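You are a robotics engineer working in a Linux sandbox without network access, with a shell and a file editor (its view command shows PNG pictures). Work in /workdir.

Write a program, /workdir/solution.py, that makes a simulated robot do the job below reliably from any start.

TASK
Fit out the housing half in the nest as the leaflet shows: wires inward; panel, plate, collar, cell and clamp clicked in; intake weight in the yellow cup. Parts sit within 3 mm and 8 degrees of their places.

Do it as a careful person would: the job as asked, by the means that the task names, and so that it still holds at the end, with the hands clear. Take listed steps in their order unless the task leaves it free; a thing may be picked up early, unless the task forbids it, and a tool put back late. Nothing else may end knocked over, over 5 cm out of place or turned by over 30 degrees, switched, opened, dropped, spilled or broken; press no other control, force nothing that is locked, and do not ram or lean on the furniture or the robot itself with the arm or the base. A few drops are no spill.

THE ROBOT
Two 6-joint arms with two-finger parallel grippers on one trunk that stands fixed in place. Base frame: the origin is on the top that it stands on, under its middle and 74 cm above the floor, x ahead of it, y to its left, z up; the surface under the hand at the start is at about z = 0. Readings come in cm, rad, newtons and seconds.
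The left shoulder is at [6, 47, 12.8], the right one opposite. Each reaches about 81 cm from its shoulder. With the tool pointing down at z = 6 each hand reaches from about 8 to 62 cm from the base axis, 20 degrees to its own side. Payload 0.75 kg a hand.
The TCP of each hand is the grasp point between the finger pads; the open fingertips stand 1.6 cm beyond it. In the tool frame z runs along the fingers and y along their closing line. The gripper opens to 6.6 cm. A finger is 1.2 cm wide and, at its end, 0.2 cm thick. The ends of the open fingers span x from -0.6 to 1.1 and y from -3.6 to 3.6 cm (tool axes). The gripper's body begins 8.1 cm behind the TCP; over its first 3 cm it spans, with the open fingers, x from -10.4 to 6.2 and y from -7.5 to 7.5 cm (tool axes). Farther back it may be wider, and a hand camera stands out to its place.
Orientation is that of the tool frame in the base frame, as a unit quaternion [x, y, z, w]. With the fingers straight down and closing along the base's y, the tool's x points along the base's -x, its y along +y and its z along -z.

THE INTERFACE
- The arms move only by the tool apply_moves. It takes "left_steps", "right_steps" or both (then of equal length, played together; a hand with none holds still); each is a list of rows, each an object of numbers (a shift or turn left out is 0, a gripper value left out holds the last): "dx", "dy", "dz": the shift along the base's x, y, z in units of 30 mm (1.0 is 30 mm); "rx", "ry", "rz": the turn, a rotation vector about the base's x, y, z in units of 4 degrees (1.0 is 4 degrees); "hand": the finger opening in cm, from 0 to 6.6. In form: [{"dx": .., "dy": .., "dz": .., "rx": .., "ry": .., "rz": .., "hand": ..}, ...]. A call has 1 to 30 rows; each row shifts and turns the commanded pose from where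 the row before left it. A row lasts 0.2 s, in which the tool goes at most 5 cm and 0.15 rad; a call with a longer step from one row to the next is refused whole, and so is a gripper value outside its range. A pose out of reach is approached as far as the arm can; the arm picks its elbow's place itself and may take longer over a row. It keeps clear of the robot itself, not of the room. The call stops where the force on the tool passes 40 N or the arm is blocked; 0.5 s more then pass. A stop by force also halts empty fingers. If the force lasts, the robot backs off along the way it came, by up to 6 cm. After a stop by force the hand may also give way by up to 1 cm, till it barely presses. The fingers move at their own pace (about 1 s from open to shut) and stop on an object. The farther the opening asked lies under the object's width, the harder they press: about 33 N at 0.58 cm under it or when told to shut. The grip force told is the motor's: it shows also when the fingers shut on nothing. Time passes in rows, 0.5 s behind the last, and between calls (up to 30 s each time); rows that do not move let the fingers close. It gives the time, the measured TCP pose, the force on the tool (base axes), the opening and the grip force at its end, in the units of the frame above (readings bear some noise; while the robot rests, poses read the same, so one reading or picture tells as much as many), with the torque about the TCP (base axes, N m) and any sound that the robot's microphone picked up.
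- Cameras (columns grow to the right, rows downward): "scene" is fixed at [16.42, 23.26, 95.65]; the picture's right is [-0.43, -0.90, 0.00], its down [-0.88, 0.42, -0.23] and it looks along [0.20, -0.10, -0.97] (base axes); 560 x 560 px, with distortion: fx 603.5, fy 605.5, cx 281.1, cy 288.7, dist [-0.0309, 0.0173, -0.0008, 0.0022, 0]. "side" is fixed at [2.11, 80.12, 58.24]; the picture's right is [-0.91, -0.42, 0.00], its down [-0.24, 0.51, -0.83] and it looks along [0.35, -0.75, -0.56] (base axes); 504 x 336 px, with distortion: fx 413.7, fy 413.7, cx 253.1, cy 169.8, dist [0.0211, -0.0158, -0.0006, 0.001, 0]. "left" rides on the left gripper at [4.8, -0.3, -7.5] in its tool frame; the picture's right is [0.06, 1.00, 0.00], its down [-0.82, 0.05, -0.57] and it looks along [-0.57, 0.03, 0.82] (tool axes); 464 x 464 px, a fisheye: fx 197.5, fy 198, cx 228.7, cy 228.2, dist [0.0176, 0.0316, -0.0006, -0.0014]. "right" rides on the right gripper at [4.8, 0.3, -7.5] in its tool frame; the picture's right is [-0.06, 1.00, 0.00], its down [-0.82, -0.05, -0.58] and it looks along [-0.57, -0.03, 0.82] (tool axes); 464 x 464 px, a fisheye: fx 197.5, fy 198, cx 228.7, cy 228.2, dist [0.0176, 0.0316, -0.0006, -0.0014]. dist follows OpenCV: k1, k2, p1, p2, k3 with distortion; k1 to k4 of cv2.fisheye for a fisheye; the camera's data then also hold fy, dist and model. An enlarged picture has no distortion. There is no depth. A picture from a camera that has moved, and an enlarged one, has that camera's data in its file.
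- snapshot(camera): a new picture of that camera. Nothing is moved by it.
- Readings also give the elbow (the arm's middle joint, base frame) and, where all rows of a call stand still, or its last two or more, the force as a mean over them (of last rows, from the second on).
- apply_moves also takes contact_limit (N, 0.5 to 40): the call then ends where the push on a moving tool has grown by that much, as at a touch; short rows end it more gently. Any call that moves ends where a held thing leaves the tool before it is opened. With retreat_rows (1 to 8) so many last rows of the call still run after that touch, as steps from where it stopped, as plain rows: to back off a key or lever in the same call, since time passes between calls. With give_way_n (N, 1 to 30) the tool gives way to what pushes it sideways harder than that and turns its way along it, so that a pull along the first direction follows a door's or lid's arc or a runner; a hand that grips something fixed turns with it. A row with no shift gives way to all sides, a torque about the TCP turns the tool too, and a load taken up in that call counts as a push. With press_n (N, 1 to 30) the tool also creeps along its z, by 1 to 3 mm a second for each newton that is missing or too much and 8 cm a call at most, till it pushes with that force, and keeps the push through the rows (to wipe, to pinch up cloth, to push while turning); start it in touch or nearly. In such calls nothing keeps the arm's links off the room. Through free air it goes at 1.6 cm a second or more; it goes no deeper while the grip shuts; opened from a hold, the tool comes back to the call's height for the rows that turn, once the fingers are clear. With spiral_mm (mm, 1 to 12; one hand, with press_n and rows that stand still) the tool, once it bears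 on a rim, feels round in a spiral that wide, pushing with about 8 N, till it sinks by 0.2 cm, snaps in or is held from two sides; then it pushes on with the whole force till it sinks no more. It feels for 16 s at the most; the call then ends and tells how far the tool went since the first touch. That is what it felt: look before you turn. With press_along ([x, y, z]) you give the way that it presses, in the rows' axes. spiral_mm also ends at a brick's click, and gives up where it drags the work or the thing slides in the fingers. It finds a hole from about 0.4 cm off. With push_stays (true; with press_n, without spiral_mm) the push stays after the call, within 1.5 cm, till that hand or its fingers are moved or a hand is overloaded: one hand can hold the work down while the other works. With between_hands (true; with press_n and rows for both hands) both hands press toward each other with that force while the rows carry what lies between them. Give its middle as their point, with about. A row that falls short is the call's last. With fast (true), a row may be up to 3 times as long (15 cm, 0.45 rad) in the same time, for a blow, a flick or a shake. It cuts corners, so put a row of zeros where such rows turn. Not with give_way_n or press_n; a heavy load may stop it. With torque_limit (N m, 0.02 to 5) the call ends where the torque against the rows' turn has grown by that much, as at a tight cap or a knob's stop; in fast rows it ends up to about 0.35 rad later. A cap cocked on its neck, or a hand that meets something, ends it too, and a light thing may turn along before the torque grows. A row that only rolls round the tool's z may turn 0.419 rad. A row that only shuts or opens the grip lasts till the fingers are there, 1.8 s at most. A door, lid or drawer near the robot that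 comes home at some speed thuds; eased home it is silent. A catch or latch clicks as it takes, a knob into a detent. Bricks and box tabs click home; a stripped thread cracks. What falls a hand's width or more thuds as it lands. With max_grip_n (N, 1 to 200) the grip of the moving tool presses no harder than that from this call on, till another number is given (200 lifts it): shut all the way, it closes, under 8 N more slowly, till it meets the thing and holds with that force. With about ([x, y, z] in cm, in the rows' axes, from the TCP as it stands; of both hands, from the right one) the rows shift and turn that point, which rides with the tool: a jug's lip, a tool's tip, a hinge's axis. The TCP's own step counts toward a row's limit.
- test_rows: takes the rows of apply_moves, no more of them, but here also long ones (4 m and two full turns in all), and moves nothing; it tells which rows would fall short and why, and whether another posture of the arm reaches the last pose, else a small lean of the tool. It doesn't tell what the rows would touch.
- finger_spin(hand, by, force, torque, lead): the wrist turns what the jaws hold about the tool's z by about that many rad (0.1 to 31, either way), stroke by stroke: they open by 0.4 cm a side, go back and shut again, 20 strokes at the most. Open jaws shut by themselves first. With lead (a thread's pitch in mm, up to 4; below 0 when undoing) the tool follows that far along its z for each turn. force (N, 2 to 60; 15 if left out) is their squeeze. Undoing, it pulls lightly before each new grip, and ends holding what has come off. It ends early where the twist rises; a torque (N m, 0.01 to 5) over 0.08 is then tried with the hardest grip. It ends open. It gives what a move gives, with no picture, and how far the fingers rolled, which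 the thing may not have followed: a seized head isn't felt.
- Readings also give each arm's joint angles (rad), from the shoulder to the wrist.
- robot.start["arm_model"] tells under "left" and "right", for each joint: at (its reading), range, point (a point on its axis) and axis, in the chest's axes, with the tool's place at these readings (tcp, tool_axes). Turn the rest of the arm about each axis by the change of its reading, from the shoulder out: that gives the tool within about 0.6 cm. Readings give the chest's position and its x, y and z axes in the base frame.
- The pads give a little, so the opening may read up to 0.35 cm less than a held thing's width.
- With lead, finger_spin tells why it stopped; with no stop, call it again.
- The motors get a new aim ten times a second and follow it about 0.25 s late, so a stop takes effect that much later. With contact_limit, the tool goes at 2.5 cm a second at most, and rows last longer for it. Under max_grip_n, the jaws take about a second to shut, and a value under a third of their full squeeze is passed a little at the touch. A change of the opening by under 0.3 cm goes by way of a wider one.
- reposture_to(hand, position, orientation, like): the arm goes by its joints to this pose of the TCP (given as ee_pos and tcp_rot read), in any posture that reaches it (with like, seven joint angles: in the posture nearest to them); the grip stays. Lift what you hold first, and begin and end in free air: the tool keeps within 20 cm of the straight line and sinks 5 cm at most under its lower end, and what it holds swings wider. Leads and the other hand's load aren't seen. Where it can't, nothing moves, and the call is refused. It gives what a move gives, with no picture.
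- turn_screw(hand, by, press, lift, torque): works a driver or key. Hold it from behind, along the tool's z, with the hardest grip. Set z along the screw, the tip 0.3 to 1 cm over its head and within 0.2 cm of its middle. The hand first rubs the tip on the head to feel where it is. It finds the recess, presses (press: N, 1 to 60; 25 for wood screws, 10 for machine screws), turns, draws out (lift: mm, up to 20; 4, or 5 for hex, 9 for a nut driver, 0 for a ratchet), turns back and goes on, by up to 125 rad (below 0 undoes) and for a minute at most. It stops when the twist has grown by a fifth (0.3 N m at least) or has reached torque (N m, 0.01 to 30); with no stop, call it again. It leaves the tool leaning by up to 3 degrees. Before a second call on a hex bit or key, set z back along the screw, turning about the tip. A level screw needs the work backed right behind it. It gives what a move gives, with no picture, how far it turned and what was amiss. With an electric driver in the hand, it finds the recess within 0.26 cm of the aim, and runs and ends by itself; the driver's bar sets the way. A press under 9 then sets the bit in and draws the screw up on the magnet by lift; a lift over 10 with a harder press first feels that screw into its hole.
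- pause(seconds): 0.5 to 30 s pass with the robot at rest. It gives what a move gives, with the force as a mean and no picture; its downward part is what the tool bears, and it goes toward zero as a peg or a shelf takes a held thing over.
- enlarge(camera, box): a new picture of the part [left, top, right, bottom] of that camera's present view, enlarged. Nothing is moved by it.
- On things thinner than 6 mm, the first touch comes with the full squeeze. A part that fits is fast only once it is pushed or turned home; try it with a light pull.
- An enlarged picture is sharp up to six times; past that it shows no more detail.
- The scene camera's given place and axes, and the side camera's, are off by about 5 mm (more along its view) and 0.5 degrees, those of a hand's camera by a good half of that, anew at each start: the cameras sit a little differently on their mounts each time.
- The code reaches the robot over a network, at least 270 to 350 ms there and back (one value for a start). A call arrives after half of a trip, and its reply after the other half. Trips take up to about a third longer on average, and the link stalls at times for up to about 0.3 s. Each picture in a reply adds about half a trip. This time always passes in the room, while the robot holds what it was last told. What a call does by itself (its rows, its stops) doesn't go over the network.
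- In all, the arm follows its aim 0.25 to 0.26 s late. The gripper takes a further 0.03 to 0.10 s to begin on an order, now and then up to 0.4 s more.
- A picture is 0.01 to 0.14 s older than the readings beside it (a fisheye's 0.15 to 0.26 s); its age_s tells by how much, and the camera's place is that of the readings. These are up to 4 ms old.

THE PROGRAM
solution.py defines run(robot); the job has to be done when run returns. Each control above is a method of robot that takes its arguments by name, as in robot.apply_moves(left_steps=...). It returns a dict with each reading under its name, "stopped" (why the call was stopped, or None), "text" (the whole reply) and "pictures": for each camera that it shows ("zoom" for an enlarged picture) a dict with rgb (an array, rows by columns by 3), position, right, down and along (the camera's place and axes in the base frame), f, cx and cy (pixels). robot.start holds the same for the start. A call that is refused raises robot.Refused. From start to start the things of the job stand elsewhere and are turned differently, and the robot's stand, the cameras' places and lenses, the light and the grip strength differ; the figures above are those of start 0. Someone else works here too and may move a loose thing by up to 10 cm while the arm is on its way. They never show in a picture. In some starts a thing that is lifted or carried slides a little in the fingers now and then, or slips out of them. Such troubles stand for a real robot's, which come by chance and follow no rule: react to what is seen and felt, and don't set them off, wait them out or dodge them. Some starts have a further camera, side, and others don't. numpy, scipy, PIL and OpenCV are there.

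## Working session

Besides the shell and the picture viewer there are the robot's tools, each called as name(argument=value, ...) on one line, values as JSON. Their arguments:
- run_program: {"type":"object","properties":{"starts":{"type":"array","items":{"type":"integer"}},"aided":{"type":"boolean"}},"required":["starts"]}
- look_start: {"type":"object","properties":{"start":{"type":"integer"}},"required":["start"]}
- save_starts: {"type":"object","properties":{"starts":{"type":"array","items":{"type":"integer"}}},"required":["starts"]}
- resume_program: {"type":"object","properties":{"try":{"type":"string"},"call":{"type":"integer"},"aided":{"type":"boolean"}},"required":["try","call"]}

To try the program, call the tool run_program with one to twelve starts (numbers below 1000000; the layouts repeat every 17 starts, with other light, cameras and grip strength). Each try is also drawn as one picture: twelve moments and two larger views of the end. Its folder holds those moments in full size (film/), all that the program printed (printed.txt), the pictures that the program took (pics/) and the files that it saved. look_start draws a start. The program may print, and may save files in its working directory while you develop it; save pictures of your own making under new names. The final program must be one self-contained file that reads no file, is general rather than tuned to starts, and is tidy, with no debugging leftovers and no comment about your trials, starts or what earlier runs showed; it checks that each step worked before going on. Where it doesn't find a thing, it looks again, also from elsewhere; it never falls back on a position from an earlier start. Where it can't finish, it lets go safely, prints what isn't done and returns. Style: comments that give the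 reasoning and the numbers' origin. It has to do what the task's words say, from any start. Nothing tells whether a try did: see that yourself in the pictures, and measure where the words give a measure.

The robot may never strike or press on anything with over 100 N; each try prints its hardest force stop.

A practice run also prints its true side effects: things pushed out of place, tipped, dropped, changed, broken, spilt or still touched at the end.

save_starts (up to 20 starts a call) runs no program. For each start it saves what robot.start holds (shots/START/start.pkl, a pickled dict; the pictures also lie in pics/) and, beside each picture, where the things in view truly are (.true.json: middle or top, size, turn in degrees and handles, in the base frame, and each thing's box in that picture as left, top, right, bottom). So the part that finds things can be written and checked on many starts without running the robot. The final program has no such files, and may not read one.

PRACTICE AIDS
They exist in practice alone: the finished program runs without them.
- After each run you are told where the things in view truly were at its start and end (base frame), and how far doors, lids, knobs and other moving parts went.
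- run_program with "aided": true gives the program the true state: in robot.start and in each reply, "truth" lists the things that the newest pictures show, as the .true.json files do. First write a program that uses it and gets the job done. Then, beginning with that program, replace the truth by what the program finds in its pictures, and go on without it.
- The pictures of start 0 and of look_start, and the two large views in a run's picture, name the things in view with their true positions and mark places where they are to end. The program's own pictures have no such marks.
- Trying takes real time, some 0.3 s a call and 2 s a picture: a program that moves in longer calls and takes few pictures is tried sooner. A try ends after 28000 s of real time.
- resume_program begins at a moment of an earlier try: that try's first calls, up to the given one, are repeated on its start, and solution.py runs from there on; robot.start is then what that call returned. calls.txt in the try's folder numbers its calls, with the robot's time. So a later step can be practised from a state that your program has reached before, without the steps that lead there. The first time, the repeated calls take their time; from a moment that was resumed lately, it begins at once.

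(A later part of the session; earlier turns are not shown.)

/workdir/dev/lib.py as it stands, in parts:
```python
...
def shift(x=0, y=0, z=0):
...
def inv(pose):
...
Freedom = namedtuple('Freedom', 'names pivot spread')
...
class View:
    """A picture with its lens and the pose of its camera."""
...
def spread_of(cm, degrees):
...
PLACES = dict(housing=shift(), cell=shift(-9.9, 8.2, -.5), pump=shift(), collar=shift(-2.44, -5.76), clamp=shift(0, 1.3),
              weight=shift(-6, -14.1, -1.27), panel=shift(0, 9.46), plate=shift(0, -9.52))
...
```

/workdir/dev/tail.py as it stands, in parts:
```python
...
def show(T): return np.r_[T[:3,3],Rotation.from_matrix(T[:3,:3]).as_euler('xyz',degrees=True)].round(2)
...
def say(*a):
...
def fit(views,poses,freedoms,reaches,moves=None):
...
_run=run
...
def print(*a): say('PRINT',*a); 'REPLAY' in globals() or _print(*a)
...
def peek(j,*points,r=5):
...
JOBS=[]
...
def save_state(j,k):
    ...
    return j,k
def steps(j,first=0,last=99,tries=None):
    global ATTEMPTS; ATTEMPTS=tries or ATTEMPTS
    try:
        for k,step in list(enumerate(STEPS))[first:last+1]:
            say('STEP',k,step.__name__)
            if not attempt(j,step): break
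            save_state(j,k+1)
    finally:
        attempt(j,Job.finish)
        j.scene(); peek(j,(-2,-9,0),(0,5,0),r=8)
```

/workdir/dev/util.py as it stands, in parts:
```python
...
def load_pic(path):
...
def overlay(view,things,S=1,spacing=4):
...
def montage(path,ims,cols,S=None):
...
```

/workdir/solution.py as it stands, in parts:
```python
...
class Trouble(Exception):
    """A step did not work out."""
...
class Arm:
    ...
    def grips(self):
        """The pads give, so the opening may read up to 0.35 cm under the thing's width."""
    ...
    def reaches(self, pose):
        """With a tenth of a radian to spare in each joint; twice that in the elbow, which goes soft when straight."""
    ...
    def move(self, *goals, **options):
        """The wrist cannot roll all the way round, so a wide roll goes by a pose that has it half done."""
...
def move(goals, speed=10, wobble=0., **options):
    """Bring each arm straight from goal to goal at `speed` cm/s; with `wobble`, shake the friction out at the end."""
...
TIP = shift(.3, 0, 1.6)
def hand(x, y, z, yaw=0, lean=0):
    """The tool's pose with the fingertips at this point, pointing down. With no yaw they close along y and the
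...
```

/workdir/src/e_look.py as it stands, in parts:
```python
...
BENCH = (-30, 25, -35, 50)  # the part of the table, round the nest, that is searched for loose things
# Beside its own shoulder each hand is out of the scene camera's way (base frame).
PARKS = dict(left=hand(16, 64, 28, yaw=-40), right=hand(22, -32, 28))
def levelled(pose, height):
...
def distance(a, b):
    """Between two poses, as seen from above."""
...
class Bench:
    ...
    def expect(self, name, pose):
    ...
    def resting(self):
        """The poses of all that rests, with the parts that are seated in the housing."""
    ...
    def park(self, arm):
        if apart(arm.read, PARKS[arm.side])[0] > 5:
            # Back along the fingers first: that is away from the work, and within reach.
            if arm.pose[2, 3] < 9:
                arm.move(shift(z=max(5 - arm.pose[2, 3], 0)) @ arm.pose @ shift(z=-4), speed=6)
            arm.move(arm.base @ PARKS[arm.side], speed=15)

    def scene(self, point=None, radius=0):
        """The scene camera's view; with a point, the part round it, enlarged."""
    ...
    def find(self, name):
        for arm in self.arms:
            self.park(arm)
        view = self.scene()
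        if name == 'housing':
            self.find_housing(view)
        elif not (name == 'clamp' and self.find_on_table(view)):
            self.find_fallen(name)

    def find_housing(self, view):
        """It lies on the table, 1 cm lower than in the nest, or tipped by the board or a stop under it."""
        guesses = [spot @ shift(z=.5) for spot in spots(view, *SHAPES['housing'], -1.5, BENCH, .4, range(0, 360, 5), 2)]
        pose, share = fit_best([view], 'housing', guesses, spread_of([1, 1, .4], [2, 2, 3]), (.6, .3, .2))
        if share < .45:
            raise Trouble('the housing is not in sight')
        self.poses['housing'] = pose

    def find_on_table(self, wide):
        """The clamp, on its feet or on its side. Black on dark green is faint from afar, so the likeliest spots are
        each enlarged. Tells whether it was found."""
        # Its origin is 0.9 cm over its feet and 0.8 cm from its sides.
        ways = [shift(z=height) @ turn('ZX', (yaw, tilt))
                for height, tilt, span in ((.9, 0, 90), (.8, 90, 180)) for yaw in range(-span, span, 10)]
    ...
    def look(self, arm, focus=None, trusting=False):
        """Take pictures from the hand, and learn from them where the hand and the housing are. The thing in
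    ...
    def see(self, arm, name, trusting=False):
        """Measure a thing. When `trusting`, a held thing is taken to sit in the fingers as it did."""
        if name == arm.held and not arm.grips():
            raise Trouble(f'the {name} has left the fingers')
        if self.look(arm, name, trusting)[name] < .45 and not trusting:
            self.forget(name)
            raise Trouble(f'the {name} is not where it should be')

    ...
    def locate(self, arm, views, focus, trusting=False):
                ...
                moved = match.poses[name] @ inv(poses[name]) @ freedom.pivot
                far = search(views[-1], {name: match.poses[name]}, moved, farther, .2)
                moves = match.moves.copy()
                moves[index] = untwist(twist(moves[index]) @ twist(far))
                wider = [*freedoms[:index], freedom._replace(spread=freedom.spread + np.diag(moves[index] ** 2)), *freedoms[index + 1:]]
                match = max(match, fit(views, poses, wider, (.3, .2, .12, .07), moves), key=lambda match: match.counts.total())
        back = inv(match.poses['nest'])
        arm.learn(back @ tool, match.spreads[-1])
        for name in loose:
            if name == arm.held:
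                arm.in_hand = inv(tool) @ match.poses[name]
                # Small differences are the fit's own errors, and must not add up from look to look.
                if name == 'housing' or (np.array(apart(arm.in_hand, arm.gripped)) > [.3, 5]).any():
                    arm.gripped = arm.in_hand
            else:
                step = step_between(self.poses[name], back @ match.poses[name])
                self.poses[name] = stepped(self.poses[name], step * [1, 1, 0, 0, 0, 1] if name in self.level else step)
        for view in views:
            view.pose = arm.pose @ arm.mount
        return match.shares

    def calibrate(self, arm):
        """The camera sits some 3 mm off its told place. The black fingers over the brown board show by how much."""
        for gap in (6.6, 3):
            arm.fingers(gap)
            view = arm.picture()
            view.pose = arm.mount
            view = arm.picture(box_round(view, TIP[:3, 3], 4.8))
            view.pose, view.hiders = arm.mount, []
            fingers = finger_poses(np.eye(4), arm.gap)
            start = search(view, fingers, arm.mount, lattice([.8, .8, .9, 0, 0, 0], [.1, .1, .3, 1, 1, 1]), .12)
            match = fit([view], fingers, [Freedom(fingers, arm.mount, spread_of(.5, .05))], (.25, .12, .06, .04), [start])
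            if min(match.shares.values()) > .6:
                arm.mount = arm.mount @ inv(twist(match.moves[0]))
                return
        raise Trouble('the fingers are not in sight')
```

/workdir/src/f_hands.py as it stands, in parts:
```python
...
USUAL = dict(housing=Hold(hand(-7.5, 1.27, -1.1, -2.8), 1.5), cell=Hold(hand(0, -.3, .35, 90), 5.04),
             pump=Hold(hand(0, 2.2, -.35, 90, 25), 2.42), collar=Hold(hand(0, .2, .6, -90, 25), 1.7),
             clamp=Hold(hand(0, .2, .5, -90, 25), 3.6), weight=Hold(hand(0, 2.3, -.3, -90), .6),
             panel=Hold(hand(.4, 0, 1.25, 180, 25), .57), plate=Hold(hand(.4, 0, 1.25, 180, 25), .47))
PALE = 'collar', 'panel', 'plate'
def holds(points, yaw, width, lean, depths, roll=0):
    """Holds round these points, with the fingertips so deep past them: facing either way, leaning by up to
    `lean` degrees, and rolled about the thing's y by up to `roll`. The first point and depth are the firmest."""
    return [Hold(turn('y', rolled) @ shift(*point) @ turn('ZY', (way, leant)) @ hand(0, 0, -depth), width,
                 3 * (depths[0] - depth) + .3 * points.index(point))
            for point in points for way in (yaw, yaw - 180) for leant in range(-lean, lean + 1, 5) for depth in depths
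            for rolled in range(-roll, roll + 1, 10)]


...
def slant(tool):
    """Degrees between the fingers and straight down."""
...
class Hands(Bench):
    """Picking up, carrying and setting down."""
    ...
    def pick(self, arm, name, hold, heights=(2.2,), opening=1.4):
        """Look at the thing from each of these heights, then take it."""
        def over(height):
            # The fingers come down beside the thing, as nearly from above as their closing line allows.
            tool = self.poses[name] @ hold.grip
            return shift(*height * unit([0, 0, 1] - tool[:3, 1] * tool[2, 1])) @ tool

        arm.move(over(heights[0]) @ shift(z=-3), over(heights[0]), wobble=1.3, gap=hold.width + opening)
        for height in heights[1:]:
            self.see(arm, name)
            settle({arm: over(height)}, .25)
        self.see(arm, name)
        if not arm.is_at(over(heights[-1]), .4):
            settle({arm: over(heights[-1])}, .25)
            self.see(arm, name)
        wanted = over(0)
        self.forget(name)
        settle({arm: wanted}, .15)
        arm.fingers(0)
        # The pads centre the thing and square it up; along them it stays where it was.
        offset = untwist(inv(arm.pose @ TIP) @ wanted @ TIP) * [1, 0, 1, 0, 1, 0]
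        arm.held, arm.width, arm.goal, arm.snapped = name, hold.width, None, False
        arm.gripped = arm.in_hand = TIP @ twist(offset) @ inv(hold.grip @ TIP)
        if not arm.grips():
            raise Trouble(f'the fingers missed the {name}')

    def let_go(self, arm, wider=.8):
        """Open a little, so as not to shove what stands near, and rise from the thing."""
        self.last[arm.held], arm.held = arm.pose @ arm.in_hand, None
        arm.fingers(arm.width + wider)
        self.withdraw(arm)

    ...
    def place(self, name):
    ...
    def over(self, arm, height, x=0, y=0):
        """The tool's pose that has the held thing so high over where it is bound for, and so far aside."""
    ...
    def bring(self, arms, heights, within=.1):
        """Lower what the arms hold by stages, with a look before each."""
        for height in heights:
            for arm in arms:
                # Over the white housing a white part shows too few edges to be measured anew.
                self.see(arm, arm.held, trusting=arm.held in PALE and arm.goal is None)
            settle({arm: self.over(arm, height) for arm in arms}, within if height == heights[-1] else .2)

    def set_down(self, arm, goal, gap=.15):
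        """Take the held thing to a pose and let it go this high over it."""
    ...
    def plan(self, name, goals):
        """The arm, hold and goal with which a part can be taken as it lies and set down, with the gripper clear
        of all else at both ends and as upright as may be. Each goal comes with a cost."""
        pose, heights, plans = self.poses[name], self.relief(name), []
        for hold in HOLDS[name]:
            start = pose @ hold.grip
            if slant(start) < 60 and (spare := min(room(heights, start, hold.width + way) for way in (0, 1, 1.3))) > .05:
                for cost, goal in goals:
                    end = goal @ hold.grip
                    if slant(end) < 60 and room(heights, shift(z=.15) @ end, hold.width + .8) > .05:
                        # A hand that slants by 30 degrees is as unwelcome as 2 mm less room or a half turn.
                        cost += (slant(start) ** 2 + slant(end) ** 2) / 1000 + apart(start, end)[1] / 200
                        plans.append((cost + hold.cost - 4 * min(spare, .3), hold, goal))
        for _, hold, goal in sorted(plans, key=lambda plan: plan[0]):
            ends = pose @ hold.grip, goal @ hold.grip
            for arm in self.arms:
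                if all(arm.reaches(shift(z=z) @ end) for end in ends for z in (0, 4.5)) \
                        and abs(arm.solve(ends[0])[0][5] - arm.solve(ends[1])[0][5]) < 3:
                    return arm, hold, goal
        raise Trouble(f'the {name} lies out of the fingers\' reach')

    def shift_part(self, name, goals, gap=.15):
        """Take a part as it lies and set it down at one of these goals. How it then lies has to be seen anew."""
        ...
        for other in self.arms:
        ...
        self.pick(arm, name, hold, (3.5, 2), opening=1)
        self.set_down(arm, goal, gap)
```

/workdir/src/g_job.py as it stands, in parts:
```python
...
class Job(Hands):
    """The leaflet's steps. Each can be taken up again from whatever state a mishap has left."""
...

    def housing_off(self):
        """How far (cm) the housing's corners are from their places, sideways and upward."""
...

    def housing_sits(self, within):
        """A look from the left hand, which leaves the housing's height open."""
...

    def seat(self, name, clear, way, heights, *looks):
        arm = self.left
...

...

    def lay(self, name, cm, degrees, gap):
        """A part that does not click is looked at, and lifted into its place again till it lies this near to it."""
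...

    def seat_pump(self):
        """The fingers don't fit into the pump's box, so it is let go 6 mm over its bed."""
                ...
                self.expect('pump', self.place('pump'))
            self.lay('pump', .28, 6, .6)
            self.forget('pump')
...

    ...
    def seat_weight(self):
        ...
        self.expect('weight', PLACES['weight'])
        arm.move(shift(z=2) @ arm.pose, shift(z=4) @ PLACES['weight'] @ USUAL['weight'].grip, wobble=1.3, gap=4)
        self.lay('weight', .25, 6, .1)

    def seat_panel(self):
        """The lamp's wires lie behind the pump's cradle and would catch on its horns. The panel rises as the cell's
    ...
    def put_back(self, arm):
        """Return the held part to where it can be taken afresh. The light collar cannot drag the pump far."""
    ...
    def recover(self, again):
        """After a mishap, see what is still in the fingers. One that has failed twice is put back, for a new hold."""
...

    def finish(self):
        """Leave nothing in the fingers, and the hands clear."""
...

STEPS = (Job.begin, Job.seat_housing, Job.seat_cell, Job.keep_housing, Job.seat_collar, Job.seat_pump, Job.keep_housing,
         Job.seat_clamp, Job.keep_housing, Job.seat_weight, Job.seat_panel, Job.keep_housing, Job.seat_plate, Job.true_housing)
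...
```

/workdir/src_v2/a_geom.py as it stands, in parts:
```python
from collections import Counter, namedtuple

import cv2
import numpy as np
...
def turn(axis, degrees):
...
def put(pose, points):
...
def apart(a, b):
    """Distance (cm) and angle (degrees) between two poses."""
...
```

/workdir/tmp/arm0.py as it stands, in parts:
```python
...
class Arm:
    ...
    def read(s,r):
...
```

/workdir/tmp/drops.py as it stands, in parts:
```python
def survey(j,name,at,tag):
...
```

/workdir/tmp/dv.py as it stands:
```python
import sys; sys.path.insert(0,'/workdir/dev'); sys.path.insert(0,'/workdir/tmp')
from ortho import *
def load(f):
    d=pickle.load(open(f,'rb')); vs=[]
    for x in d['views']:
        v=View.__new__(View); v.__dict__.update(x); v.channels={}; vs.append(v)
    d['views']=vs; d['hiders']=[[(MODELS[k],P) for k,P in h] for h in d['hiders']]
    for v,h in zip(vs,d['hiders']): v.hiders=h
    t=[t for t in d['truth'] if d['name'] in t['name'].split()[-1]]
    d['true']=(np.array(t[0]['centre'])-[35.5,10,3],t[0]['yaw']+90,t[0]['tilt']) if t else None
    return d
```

```bash
cd /workdir && grep -l "pop" runs/*/log.txt; grep -ho "heard: [a-z, ]*" runs/*/log.txt | sort | uniq -c; python3 - <<'E'
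import pickle,numpy as np
st=pickle.load(open('/workdir/shots/3/start.pkl','rb'))
for s in ('left','right'): print(np.round(st['arm_model'][s]['range'],2).tolist())
E
cat tmp/resume.py 2>/dev/null
```

```text
runs/029_start5/log.txt
      1 heard: pop
     76 heard: snap
[[-3.05, 3.05], [-1.82, 1.22], [0.0, 0.0], [0.03, 3.11], [-3.05, 3.05], [-1.83, 2.2], [-3.05, 3.05]]
[[-3.05, 3.05], [-1.82, 1.22], [0.0, 0.0], [0.03, 3.11], [-3.05, 3.05], [-1.83, 2.2], [-3.05, 3.05]]
```

```bash
cd /workdir && cat dev/util.py tmp/ortho.py | head -60; ls runs/029_start16/pics | tail -6; cat runs/029_start16/pics/$(ls runs/029_start16/pics | tail -2 | head -1); ls runs/029_start16/*.pkl
```

```text
import json,glob,pickle,time,sys,os
from lib import *
np.set_printoptions(precision=2,suppress=True,linewidth=200)
def load_pic(path):
    d=json.load(open(path[:-4]+'.json')); d['rgb']=cv2.imread(path)[:,:,::-1].copy(); return d
def overlay(view,things,S=1,spacing=4):
    im=cv2.resize(view.rgb,None,fx=S,fy=S,interpolation=cv2.INTER_CUBIC)
    e=edges_of(view,things,spacing)
    for u in (view.project(e.points)+.5)*S-.5: cv2.circle(im,(int(round(u[0]*16)),int(round(u[1]*16))),14,(255,0,255),-1,cv2.LINE_AA,4)
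    return im
def save(path,rgb): cv2.imwrite(path,np.ascontiguousarray(rgb[:,:,::-1]))
def montage(path,ims,cols,S=None):
    S=S or max(max(i.shape[:2]) for i in ims); out=[]
    for im in ims:
        k=S/max(im.shape[:2]); im=cv2.resize(im,None,fx=k,fy=k,interpolation=cv2.INTER_AREA if k<1 else cv2.INTER_CUBIC)
        c=np.zeros((S,S,3),np.uint8); c[:im.shape[0],:im.shape[1]]=im[:S,:S]; out.append(c)
    while len(out)%cols: out.append(out[0]*0)
    save(path,np.vstack([np.hstack(out[i:i+cols]) for i in range(0,len(out),cols)]))
def show(T): return np.r_[T[:3,3],Rotation.from_matrix(T[:3,:3]).as_euler('xyz',degrees=True)].round(2)
def truth_of(s):
    out={}
    for f in glob.glob(f'/workdir/shots/{s%17}/pics/*.true.json'):
        d=json.load(open(f)); d=d if isinstance(d,list) else d['things']
        out.update({o['name']:o for o in d})
    return out
import sys; sys.path.insert(0,'/workdir/dev')
from replay import *
def ortho(v,x0,x1,y0,y1,z,k=40):
    xs,ys=np.arange(x0,x1,1/k),np.arange(y1,y0,-1/k)
    P=np.stack(np.broadcast_arrays(xs[None],ys[:,None],z),-1); u=v.project(P).astype(np.float32)
    im=cv2.remap(v.rgb,u[...,0],u[...,1],cv2.INTER_CUBIC)
    for x in range(int(np.ceil(x0)),int(x1)+1): cv2.putText(im,str(x),(int((x-x0)*k)-5,10),0,.35,(255,255,0),1); im[12:18,min(int((x-x0)*k),im.shape[1]-1)]=(255,255,0)
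    for y in range(int(np.ceil(y0)),int(y1)+1): cv2.putText(im,str(y),(8,int((y1-y)*k)+4),0,.35,(255,255,0),1); im[min(int((y1-y)*k),im.shape[0]-1),:6]=(255,255,0)
    return im
235_scene.json
235_scene.png
236_zoom.json
236_zoom.png
237_zoom.json
237_zoom.png
{"position": [40.52, 27.69, 95.4], "right": [-0.8194, 0.5732, 0.0], "down": [0.5633, 0.8052, -0.1852], "along": [-0.1062, -0.1517, -0.9827], "f": 3290.8, "cx": 391.4, "cy": 115.2, "age_s": 0.046}runs/029_start16/calls.pkl
runs/029_start16/state_106.pkl
runs/029_start16/state_107.pkl
runs/029_start16/state_132.pkl
runs/029_start16/state_133.pkl
runs/029_start16/state_136.pkl
runs/029_start16/state_165.pkl
runs/029_start16/state_166.pkl
runs/029_start16/state_19.pkl
runs/029_start16/state_192.pkl
runs/029_start16/state_193.pkl
runs/029_start16/state_37.pkl
runs/029_start16/state_55.pkl
runs/029_start16/state_56.pkl
runs/029_start16/state_96.pkl
```

```bash
cd /workdir && cat > tmp/ti.py <<'E'
"""offline test of the final inspection on end zooms"""
from dv import *
ims=[]
for run in sys.argv[1:]:
    run='/workdir/runs/'+run
    st=sorted(glob.glob(run+'/state_*.pkl'),key=lambda f:int(f.split('_')[-1][:-4]))[-1]
    k,n,d,arms,wide=pickle.load(open(st,'rb'))
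    zs=sorted(glob.glob(run+'/pics/*_zoom.png'))[-2:]
    views=[View(load_pic(z)) for z in zs]
    for v in views: v.pose=d['scene_pose']
    H=d['poses']['housing']; poses={'nest':np.eye(4),'housing':H,'weight':PLACES['weight'],**{n:H@PLACES[n] for n in d['inside']}}
    fr=[Freedom([n],shift(*poses[n][:3,3]),spread_of([.15,.15,.01],[.1,.1,2])) for n in poses if n not in('nest',)]+[Freedom(list(poses),np.eye(4),spread_of([.05,.05,.01],.05))]
    m=fit(views,poses,fr,(.3,.2,.12,.08))
    print(run[-10:],*[f"{n} {m.shares[n]:.2f}/{m.counts[n]} {show(inv(m.poses['housing']@PLACES[n])@m.poses[n])[[0,1,5]] if n not in('nest','housing','weight') else show(inv(m.poses['nest'])@m.poses[n])[[0,1,5]]};" for n in poses])
    ims+=[overlay(v,m.poses,1) for v in views]
montage('/workdir/tmp/m.png',ims[:6],3,500)
E
cd tmp && python3 ti.py 029_start16 029_start5 029_start6 029_start7 029_start9 029_start0 | sed 's/  */ /g'
```

```text
29_start16 nest 0.84/583 [0. 0. 0.]; housing 0.99/837 [-0.09 0.07 -0.22]; weight 0.68/30 [ -6.09 -14.11 -0.54]; cell 1.00/3 [-0.06 -0.03 0.53]; clamp 0.83/75 [-0.01 -0.02 0.57]; pump 0.88/150 [-0.02 0.08 0.29]; plate 0.97/110 [0.01 0.02 0.46]; collar 0.92/70 [ 0.01 -0.03 0.46]; panel 0.86/93 [ 0. -0.02 0.52];
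029_start5 nest 0.93/572 [0. 0. 0.]; housing 0.97/783 [-0. 0.08 0.15]; weight 0.61/28 [ -5.96 -14.13 -0.57]; clamp 0.95/164 [ 0. -0.01 0.06]; cell 0.94/45 [0.04 0.03 0.14]; pump 0.82/183 [ 0.01 0.11 -0.08]; plate 0.96/101 [0.02 0.01 0.57]; collar 0.92/85 [-0. -0.04 1.09]; panel 0.33/35 [ 0.2 -0.06 -0.25];
029_start6 nest 0.84/590 [0. 0. 0.]; housing 0.98/890 [-0.07 -0.06 -0.35]; weight 0.79/34 [ -5.97 -14.26 -0.18]; clamp 0.90/92 [-0.02 -0.03 0.09]; cell 1.00/4 [-0.06 0.01 0.07]; pump 0.88/165 [-0.01 0.05 0.05]; plate 0.98/105 [ 0. -0.01 0.1 ]; collar 0.90/64 [ 0. -0.06 1.05]; panel 0.84/90 [-0. -0.02 0.88];
029_start7 nest 0.76/590 [0. 0. 0.]; housing 0.98/997 [-0.09 0.08 -0. ]; weight 0.52/23 [ -6.24 -14.12 0.24]; pump 0.86/122 [-0.03 0.08 0.54]; clamp 0.93/112 [-0. -0.01 0.4 ]; cell 0.00/0 [ 0.01 0.06 -0.07]; collar 0.95/72 [-0.02 -0.04 1.23];
029_start9 nest 0.92/609 [0. 0. 0.]; housing 0.95/938 [0.03 0.07 0.02]; weight 0.64/30 [ -5.86 -14.17 -0.24]; clamp 0.87/111 [-0.03 0. 0.56]; pump 0.88/188 [ 0.02 0.11 -0.33]; cell 1.00/48 [0.02 0.02 0.32]; collar 0.93/91 [-0.03 -0.04 1.65];
029_start0 nest 0.83/596 [0. 0. 0.]; housing 0.98/839 [-0.02 0.07 -0.05]; weight 0.69/31 [ -6.01 -14.11 0.33]; clamp 0.89/79 [-0. -0.02 0.31]; pump 0.86/132 [ 0.01 0.14 -0.36]; cell 0.00/0 [-0.05 -0.04 -0.19]; collar 0.90/69 [-0.02 -0.02 1.29];
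```

```bash
cd /workdir && cp -r src src_v3 && python3 - <<'E'
def sub(f,a,b):
    s=open(f).read(); assert s.count(a)==1,(f,a,s.count(a)); open(f,'w').write(s.replace(a,b))
sub('src/a_geom.py',"from collections import Counter, namedtuple\n","from collections import Counter, namedtuple\nfrom contextlib import suppress\n")
sub('src/e_look.py','''            # Back along the fingers first: that is away from the work, and within reach.
            if arm.pose[2, 3] < 9:
                arm.move(shift(z=max(5 - arm.pose[2, 3], 0)) @ arm.pose @ shift(z=-4), speed=6)
''','''            if arm.pose[2, 3] < 9:
                # Back along the fingers first, away from the work, as far as the arm reaches.
                with suppress(Trouble):
                    arm.move(shift(z=max(5 - arm.pose[2, 3], 0)) @ arm.pose @ shift(z=-4), speed=6)
''')
sub('src/e_look.py','''        for name in loose:
            if name == arm.held:
''','''        for name in loose:
            if match.shares[name] < SEEN and not trusting and name == focus:
                continue
            if name == arm.held:
''')
sub('src/e_look.py','''        if name == arm.held and not arm.grips():
            raise Trouble(f'the {name} has left the fingers')
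        if self.look(arm, name, trusting)[name] < .45 and not trusting:
''','''        if self.look(arm, name, trusting)[name] < SEEN and not trusting:
''')
sub('src/e_look.py',"# Beside its own shoulder","SEEN = .45  # a thing that is there shows 0.6 of its edges or more; chance lines up 0.4 at the most\n# Beside its own shoulder")
sub('src/e_look.py',"        if share < .45:\n","        if share < SEEN:\n")
sub('src/e_look.py','''    def calibrate(self, arm):''','''    def survey(self):
        """Measure all that rests once more, with the scene camera. Returns each thing's pose and share."""
        for arm in self.arms:
            self.park(arm)
        views = [self.scene(np.array([x, y, 0]), 8.5) for x, y in ((-2, -9), (0, 5), (-9, 5))]
        poses = self.resting()
        # From straight above, heights do not show; a part that has jumped out of its seat has moved aside too.
        freedoms = [Freedom([name, *self.inside] if name == 'housing' else [name], shift(*pose[:3, 3]),
                            spread_of([.15, .15, .01], [.1, .1, 2])) for name, pose in poses.items() if name != 'nest']
        match = fit(views, poses, freedoms + [Freedom(list(poses), np.eye(4), spread_of([.05, .05, .01], .05))], (.4, .3, .2, .12, .08))
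        return {name: (inv(match.poses['nest']) @ match.poses[name], match.shares[name]) for name in poses}

    def calibrate(self, arm):''')
sub('src/f_hands.py','''                 3 * (depths[0] - depth) + .3 * points.index(point))
''','''                 3 * (depths[0] - depth) + .3 * points.index(point))
''')
sub('src/f_hands.py','''                # Over the white housing a white part shows too few edges to be measured anew.
                self.see(arm, arm.held, trusting=arm.held in PALE and arm.goal is None)
''','''                if not arm.grips():
                    raise Trouble(f'the {arm.held} has left the fingers')
                if arm.goal is None:
                    # Over the white housing a white part shows too few edges to be measured anew.
                    self.see(arm, arm.held, trusting=arm.held in PALE)
                else:
                    self.look(arm, arm.held)
''')
sub('src/f_hands.py','''                        plans.append((cost + hold.cost - 4 * min(spare, .3), hold, goal))
''','''                        hidden = inv(hold.grip)[0, 3] < -1
                        plans.append((cost + hold.cost + hidden - 4 * min(spare, .3), hold, goal))
''')
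sub('src/f_hands.py','''        self.set_down(arm, goal, gap)
''','''        self.set_down(arm, goal, gap)
        return arm
''')
s=open('src/g_job.py').read()
a=s.index("    def housing_off(self):"); b=s.index("    def seat(self, name")
s=s[:a]+'''    def housing_sits(self, pose):
        """Barrel and handle are within 2.5 mm of their places, and no corner rides on a stop."""
        points = np.array([(0, 0, 0), (-6, 0, 0), (0, -10, 0), (0, 10, 0), (-13, 8, 0)])
        off = put(pose, points) - points
        return np.linalg.norm(off[:2, :2], axis=1).max() < .25 and off[:, 2].max() < .35

    def check_housing(self):
        """A look from the left hand, which leaves the housing's height open."""
        arm = self.left
        if distance(arm.pose, shift(-3)) > 16:
            arm.move(hand(-5, 3, 7, -40), speed=12)
        self.level.discard('housing')
        self.see(arm, 'housing')
        if self.housing_sits(self.poses['housing']):
            self.expect('housing', levelled(self.poses['housing'], 0))
        return 'housing' in self.level

    def seat_housing(self):
        """A push can drive the light housing up the stops' chamfers, so this is done again after each part."""
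        arm = self.left
        if not arm.held:
            if 'housing' not in self.poses:
                self.find('housing')
            near = distance(self.poses['housing'], PLACES['housing']) < 1.5
            if near and self.check_housing():
                return
            self.pick(arm, 'housing', USUAL['housing'], (4, 2.5) if near else (8, 2.5), 2.5)
        cm, degrees = apart(arm.pose @ arm.in_hand, PLACES['housing'])
        if cm < 1 and degrees < 4:
            self.carry([arm], .6, [.6], [.4])
            self.bring([arm], (.3,))
        else:
            self.carry([arm], 4.5, [4.5], [3])
            self.bring([arm], (2.2, 1.5), .15)
        arm.move(self.over(arm, 0), speed=3, wobble=1)
        self.let_go(arm, 2)
        self.poses['housing'] = self.last['housing']
        if not self.check_housing():
            raise Trouble('the housing does not sit in the nest')

'''+s[b:]
a=s.index("    def lay(self"); b=s.index("    def seat_pump(self")
s=s[:a]+'''    def lay(self, name, cm, gap):
        """A part that does not click is looked at, and lifted into its place again till it lies this near to it."""
        arm = self.left
        for _ in range(3):
            if name in self.poses:
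                self.see(arm, name)
            else:
                self.find(name)
            pose = self.poses[name]
            if name == 'weight':
                pose = self.poses[name] = pose @ turn('y', np.degrees(np.arctan2(pose[2, 0], pose[2, 2])))
            if (np.array(apart(pose, self.place(name))) < [cm, 6]).all():
                return
            arm = self.shift_part(name, [(0, self.place(name))], gap)
            self.expect(name, self.place(name))
        raise Trouble(f'the {name} does not lie in its place')

'''+s[b:]
s=s.replace("self.lay('pump', .28, 6, .6)","self.lay('pump', .28, .6)").replace("self.lay('weight', .25, 6, .1)","self.lay('weight', .22, .1)")
s=s.replace("""        arm.move(shift(z=2) @ arm.pose, shift(z=4) @ PLACES['weight'] @ USUAL['weight'].grip, wobble=1.3, gap=4)
        self.lay('weight', .22, .1)
""","""        arm.move(shift(z=2) @ arm.pose, shift(z=4) @ PLACES['weight'] @ USUAL['weight'].grip, wobble=1.3, gap=4)
        self.lay('weight', .22, .1)
        self.park(self.right)
""")
a=s.index("        for arm in self.arms:\n            if arm.held and arm.held != 'housing' and"); b=s.index("    def finish(self")
s=s[:a]+'''        for arm in self.arms:
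            stays = arm.held == 'housing' or arm.held == 'pump' and 'collar' in self.inside
            if arm.held and (arm.goal is not None or again % 2 == 0 and not stays):
                self.put_back(arm)

    def faults(self):
        """The things that are not in their places, as the scene camera shows it. They are marked to be done anew."""
        seen = self.survey()
        self.poses['housing'], share = seen['housing']
        wrong = set() if share > SEEN and self.housing_sits(self.poses['housing']) else {'housing'}
        for name in ORDER[1:]:
            pose, share = seen.get(name, (np.eye(4), 0))
            cm, degrees = apart(pose, self.place(name))
            if share < (SEEN if name == 'weight' else .6) or cm > .27 or degrees > 7:
                wrong.add(name)
                if name in self.inside:
                    self.inside.remove(name)
                    self.last[name] = self.place(name)
        return [name for name in ORDER if name in wrong]

'''+s[b:]
a=s.index("STEPS = (")
s=s[:a]+'''ORDER = 'housing', 'cell', 'collar', 'pump', 'clamp', 'weight', 'panel', 'plate'
STEPS = dict(housing=[Job.seat_housing], cell=[Job.seat_cell, Job.seat_housing], collar=[Job.seat_collar],
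             pump=[Job.seat_pump, Job.seat_housing], clamp=[Job.seat_clamp, Job.seat_housing], weight=[Job.seat_weight],
             panel=[Job.seat_panel], plate=[Job.seat_plate])
ATTEMPTS = 6


def attempt(job, step):
    for again in range(ATTEMPTS):
        try:
            if again:
                job.recover(again)
            step(job)
            return True
        except (Trouble, job.robot.Refused) as trouble:
            print(step.__name__, trouble)
    return False


def work(job):
    """Returns what is left undone."""
    undone = list(ORDER)
    if attempt(job, Job.begin):
        for _ in range(3):
            while undone:
                if not all(attempt(job, step) for step in STEPS[undone[0]]):
                    return undone
                undone.pop(0)
            undone = job.faults()
            if not undone:
                break
    return undone


def run(robot):
    job = Job(robot)
    undone = work(job)
    attempt(job, Job.finish)
    print('Not done: ' + ', '.join(undone) if undone else 'Done.')
'''
open('src/g_job.py','w').write(s)

s=open('dev/tail.py').read()
a=s.index("def steps(j")
s=s[:a]+'''_attempt=attempt
def attempt(j,step):
    say('STEP',step.__name__); ok=_attempt(j,step)
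    if ok and step.__name__ not in('seat_housing','finish'): save_state(j,step.__name__)
    return ok
_faults=Job.faults
def faults(j):
    r=_faults(j); print('faults',r); return r
Job.faults=faults
def whole(robot,tries=None):
    global ATTEMPTS; ATTEMPTS=tries or ATTEMPTS
    try: _run(robot)
    finally:
        j=JOBS[-1]; j.scene(); peek(j,(-2,-9,0),(0,5,0),r=8)
def rest(j,names):
    try:
        for n in names:
            if not all(attempt(j,s) for s in STEPS[n]): break
        else: j.faults()
    finally:
        attempt(j,Job.finish); j.scene(); peek(j,(-2,-9,0),(0,5,0),r=8)

# induced slips: DROPS[name] = list of path lengths (cm) into a carry
DROPS={}; CARRY=[0]
_carry=Hands.carry
def carry(j,arms,*a):
    CARRY[0]=all(x.goal is None for x in arms)
    try: _carry(j,arms,*a)
    finally: CARRY[0]=0
Hands.carry=carry
_drive=drive
def drive(routes,gap=None,**o):
    for arm,aims in routes.items():
        if CARRY[0] and DROPS.get(arm.held):
            run=np.cumsum([np.linalg.norm((b-a)[:3,3]) for a,b in zip([arm.aim]+aims,aims)])
            k=np.searchsorted(run,DROPS[arm.held][0])
            if k<len(aims)-18*(len(aims)>20):
                DROPS[arm.held].pop(0); name=arm.held
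                _drive({a:r[:k+1] for a,r in routes.items()},gap,**o); at=arm.pose@arm.in_hand
                _drive({arm:[arm.aim]*2},arm.gap+.5); r=arm.robot.pause(seconds=.5)
                t=[t for t in r.get('truth') or [] if name in t['name'].split()[-2:]]
                print('DROP',name,'from',show(at)[:3].round(1),*[f"to {(np.array(x['centre'])-[35.5,10,3]).round(1)} {x['yaw']+90:.0f} t{x['tilt']}" for x in t[:1]])
                raise Trouble('induced')
            DROPS[arm.held][0]-=run[-1]
    _drive(routes,gap,**o)
_plan=Hands.plan
def plan(j,name,goals):
    say('plan',name,show(j.poses[name])); pickle.dump((name,j.poses,j.inside,goals),open(f'plan_{N[0]}.pkl','wb')) if 'REPLAY' not in globals() else 0
    arm,hold,goal=_plan(j,name,goals); a,b=j.poses[name]@hold.grip,goal@hold.grip
    say('plan',arm.side,hold.width,'tip',(hold.grip@TIP)[:3,3].round(1),'slant',round(slant(a)),round(slant(b)),'goal',show(goal).round(0)); return arm,hold,goal
Hands.plan=plan
def rng_of(robot): return np.random.default_rng(int(abs(robot.start['left_ee_pos'][0])*100+abs(robot.start['pictures']['scene']['position'][0])*1000))
'''
open('dev/tail.py','w').write(s)
E
cat > tmp/main.py <<'E'
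def main(robot):
    rng=rng_of(robot)
    for n,far in dict(panel=22,plate=14).items(): DROPS[n]=[rng.uniform(1.5,far)]
    n=rng.choice(['cell','clamp']); DROPS[n]=[rng.uniform(1.5,20)]
    whole(robot,4)
E
cat > S <<'E'
#!/bin/bash
# S run_prefix : short summary of each run
for d in /workdir/runs/$1*; do echo "== $(basename $d) $(tail -1 $d/calls.txt | cut -c1-14)"; grep -E "PRINT|press .* False|REFUSED|Error|TEXT| plan " $d/log.txt | grep -vE "heard: snap|None stops so|induced|TEXT stopped" | sed 's/  */ /g; s/\[ /[/g; s/ \]/]/g; s/PRINT //' | cut -c1-130; n=$(tail -1 $d/calls.txt | cut -d' ' -f1); python3 /workdir/tmp/tr.py $(basename $d) housing,cell,pump,collar,clamp,weight,panel,plate $((n-2)) 9999 | sed 's/ [0-9]*:/ /' | tr '\n' ';'; echo; done
E
python3 build.py dev/tail.py tmp/main.py && python3 -m pyflakes solution.py 2>/dev/null | head; python3 -c "import ast;ast.parse(open('solution.py').read())"
```

```text
(no output)
```

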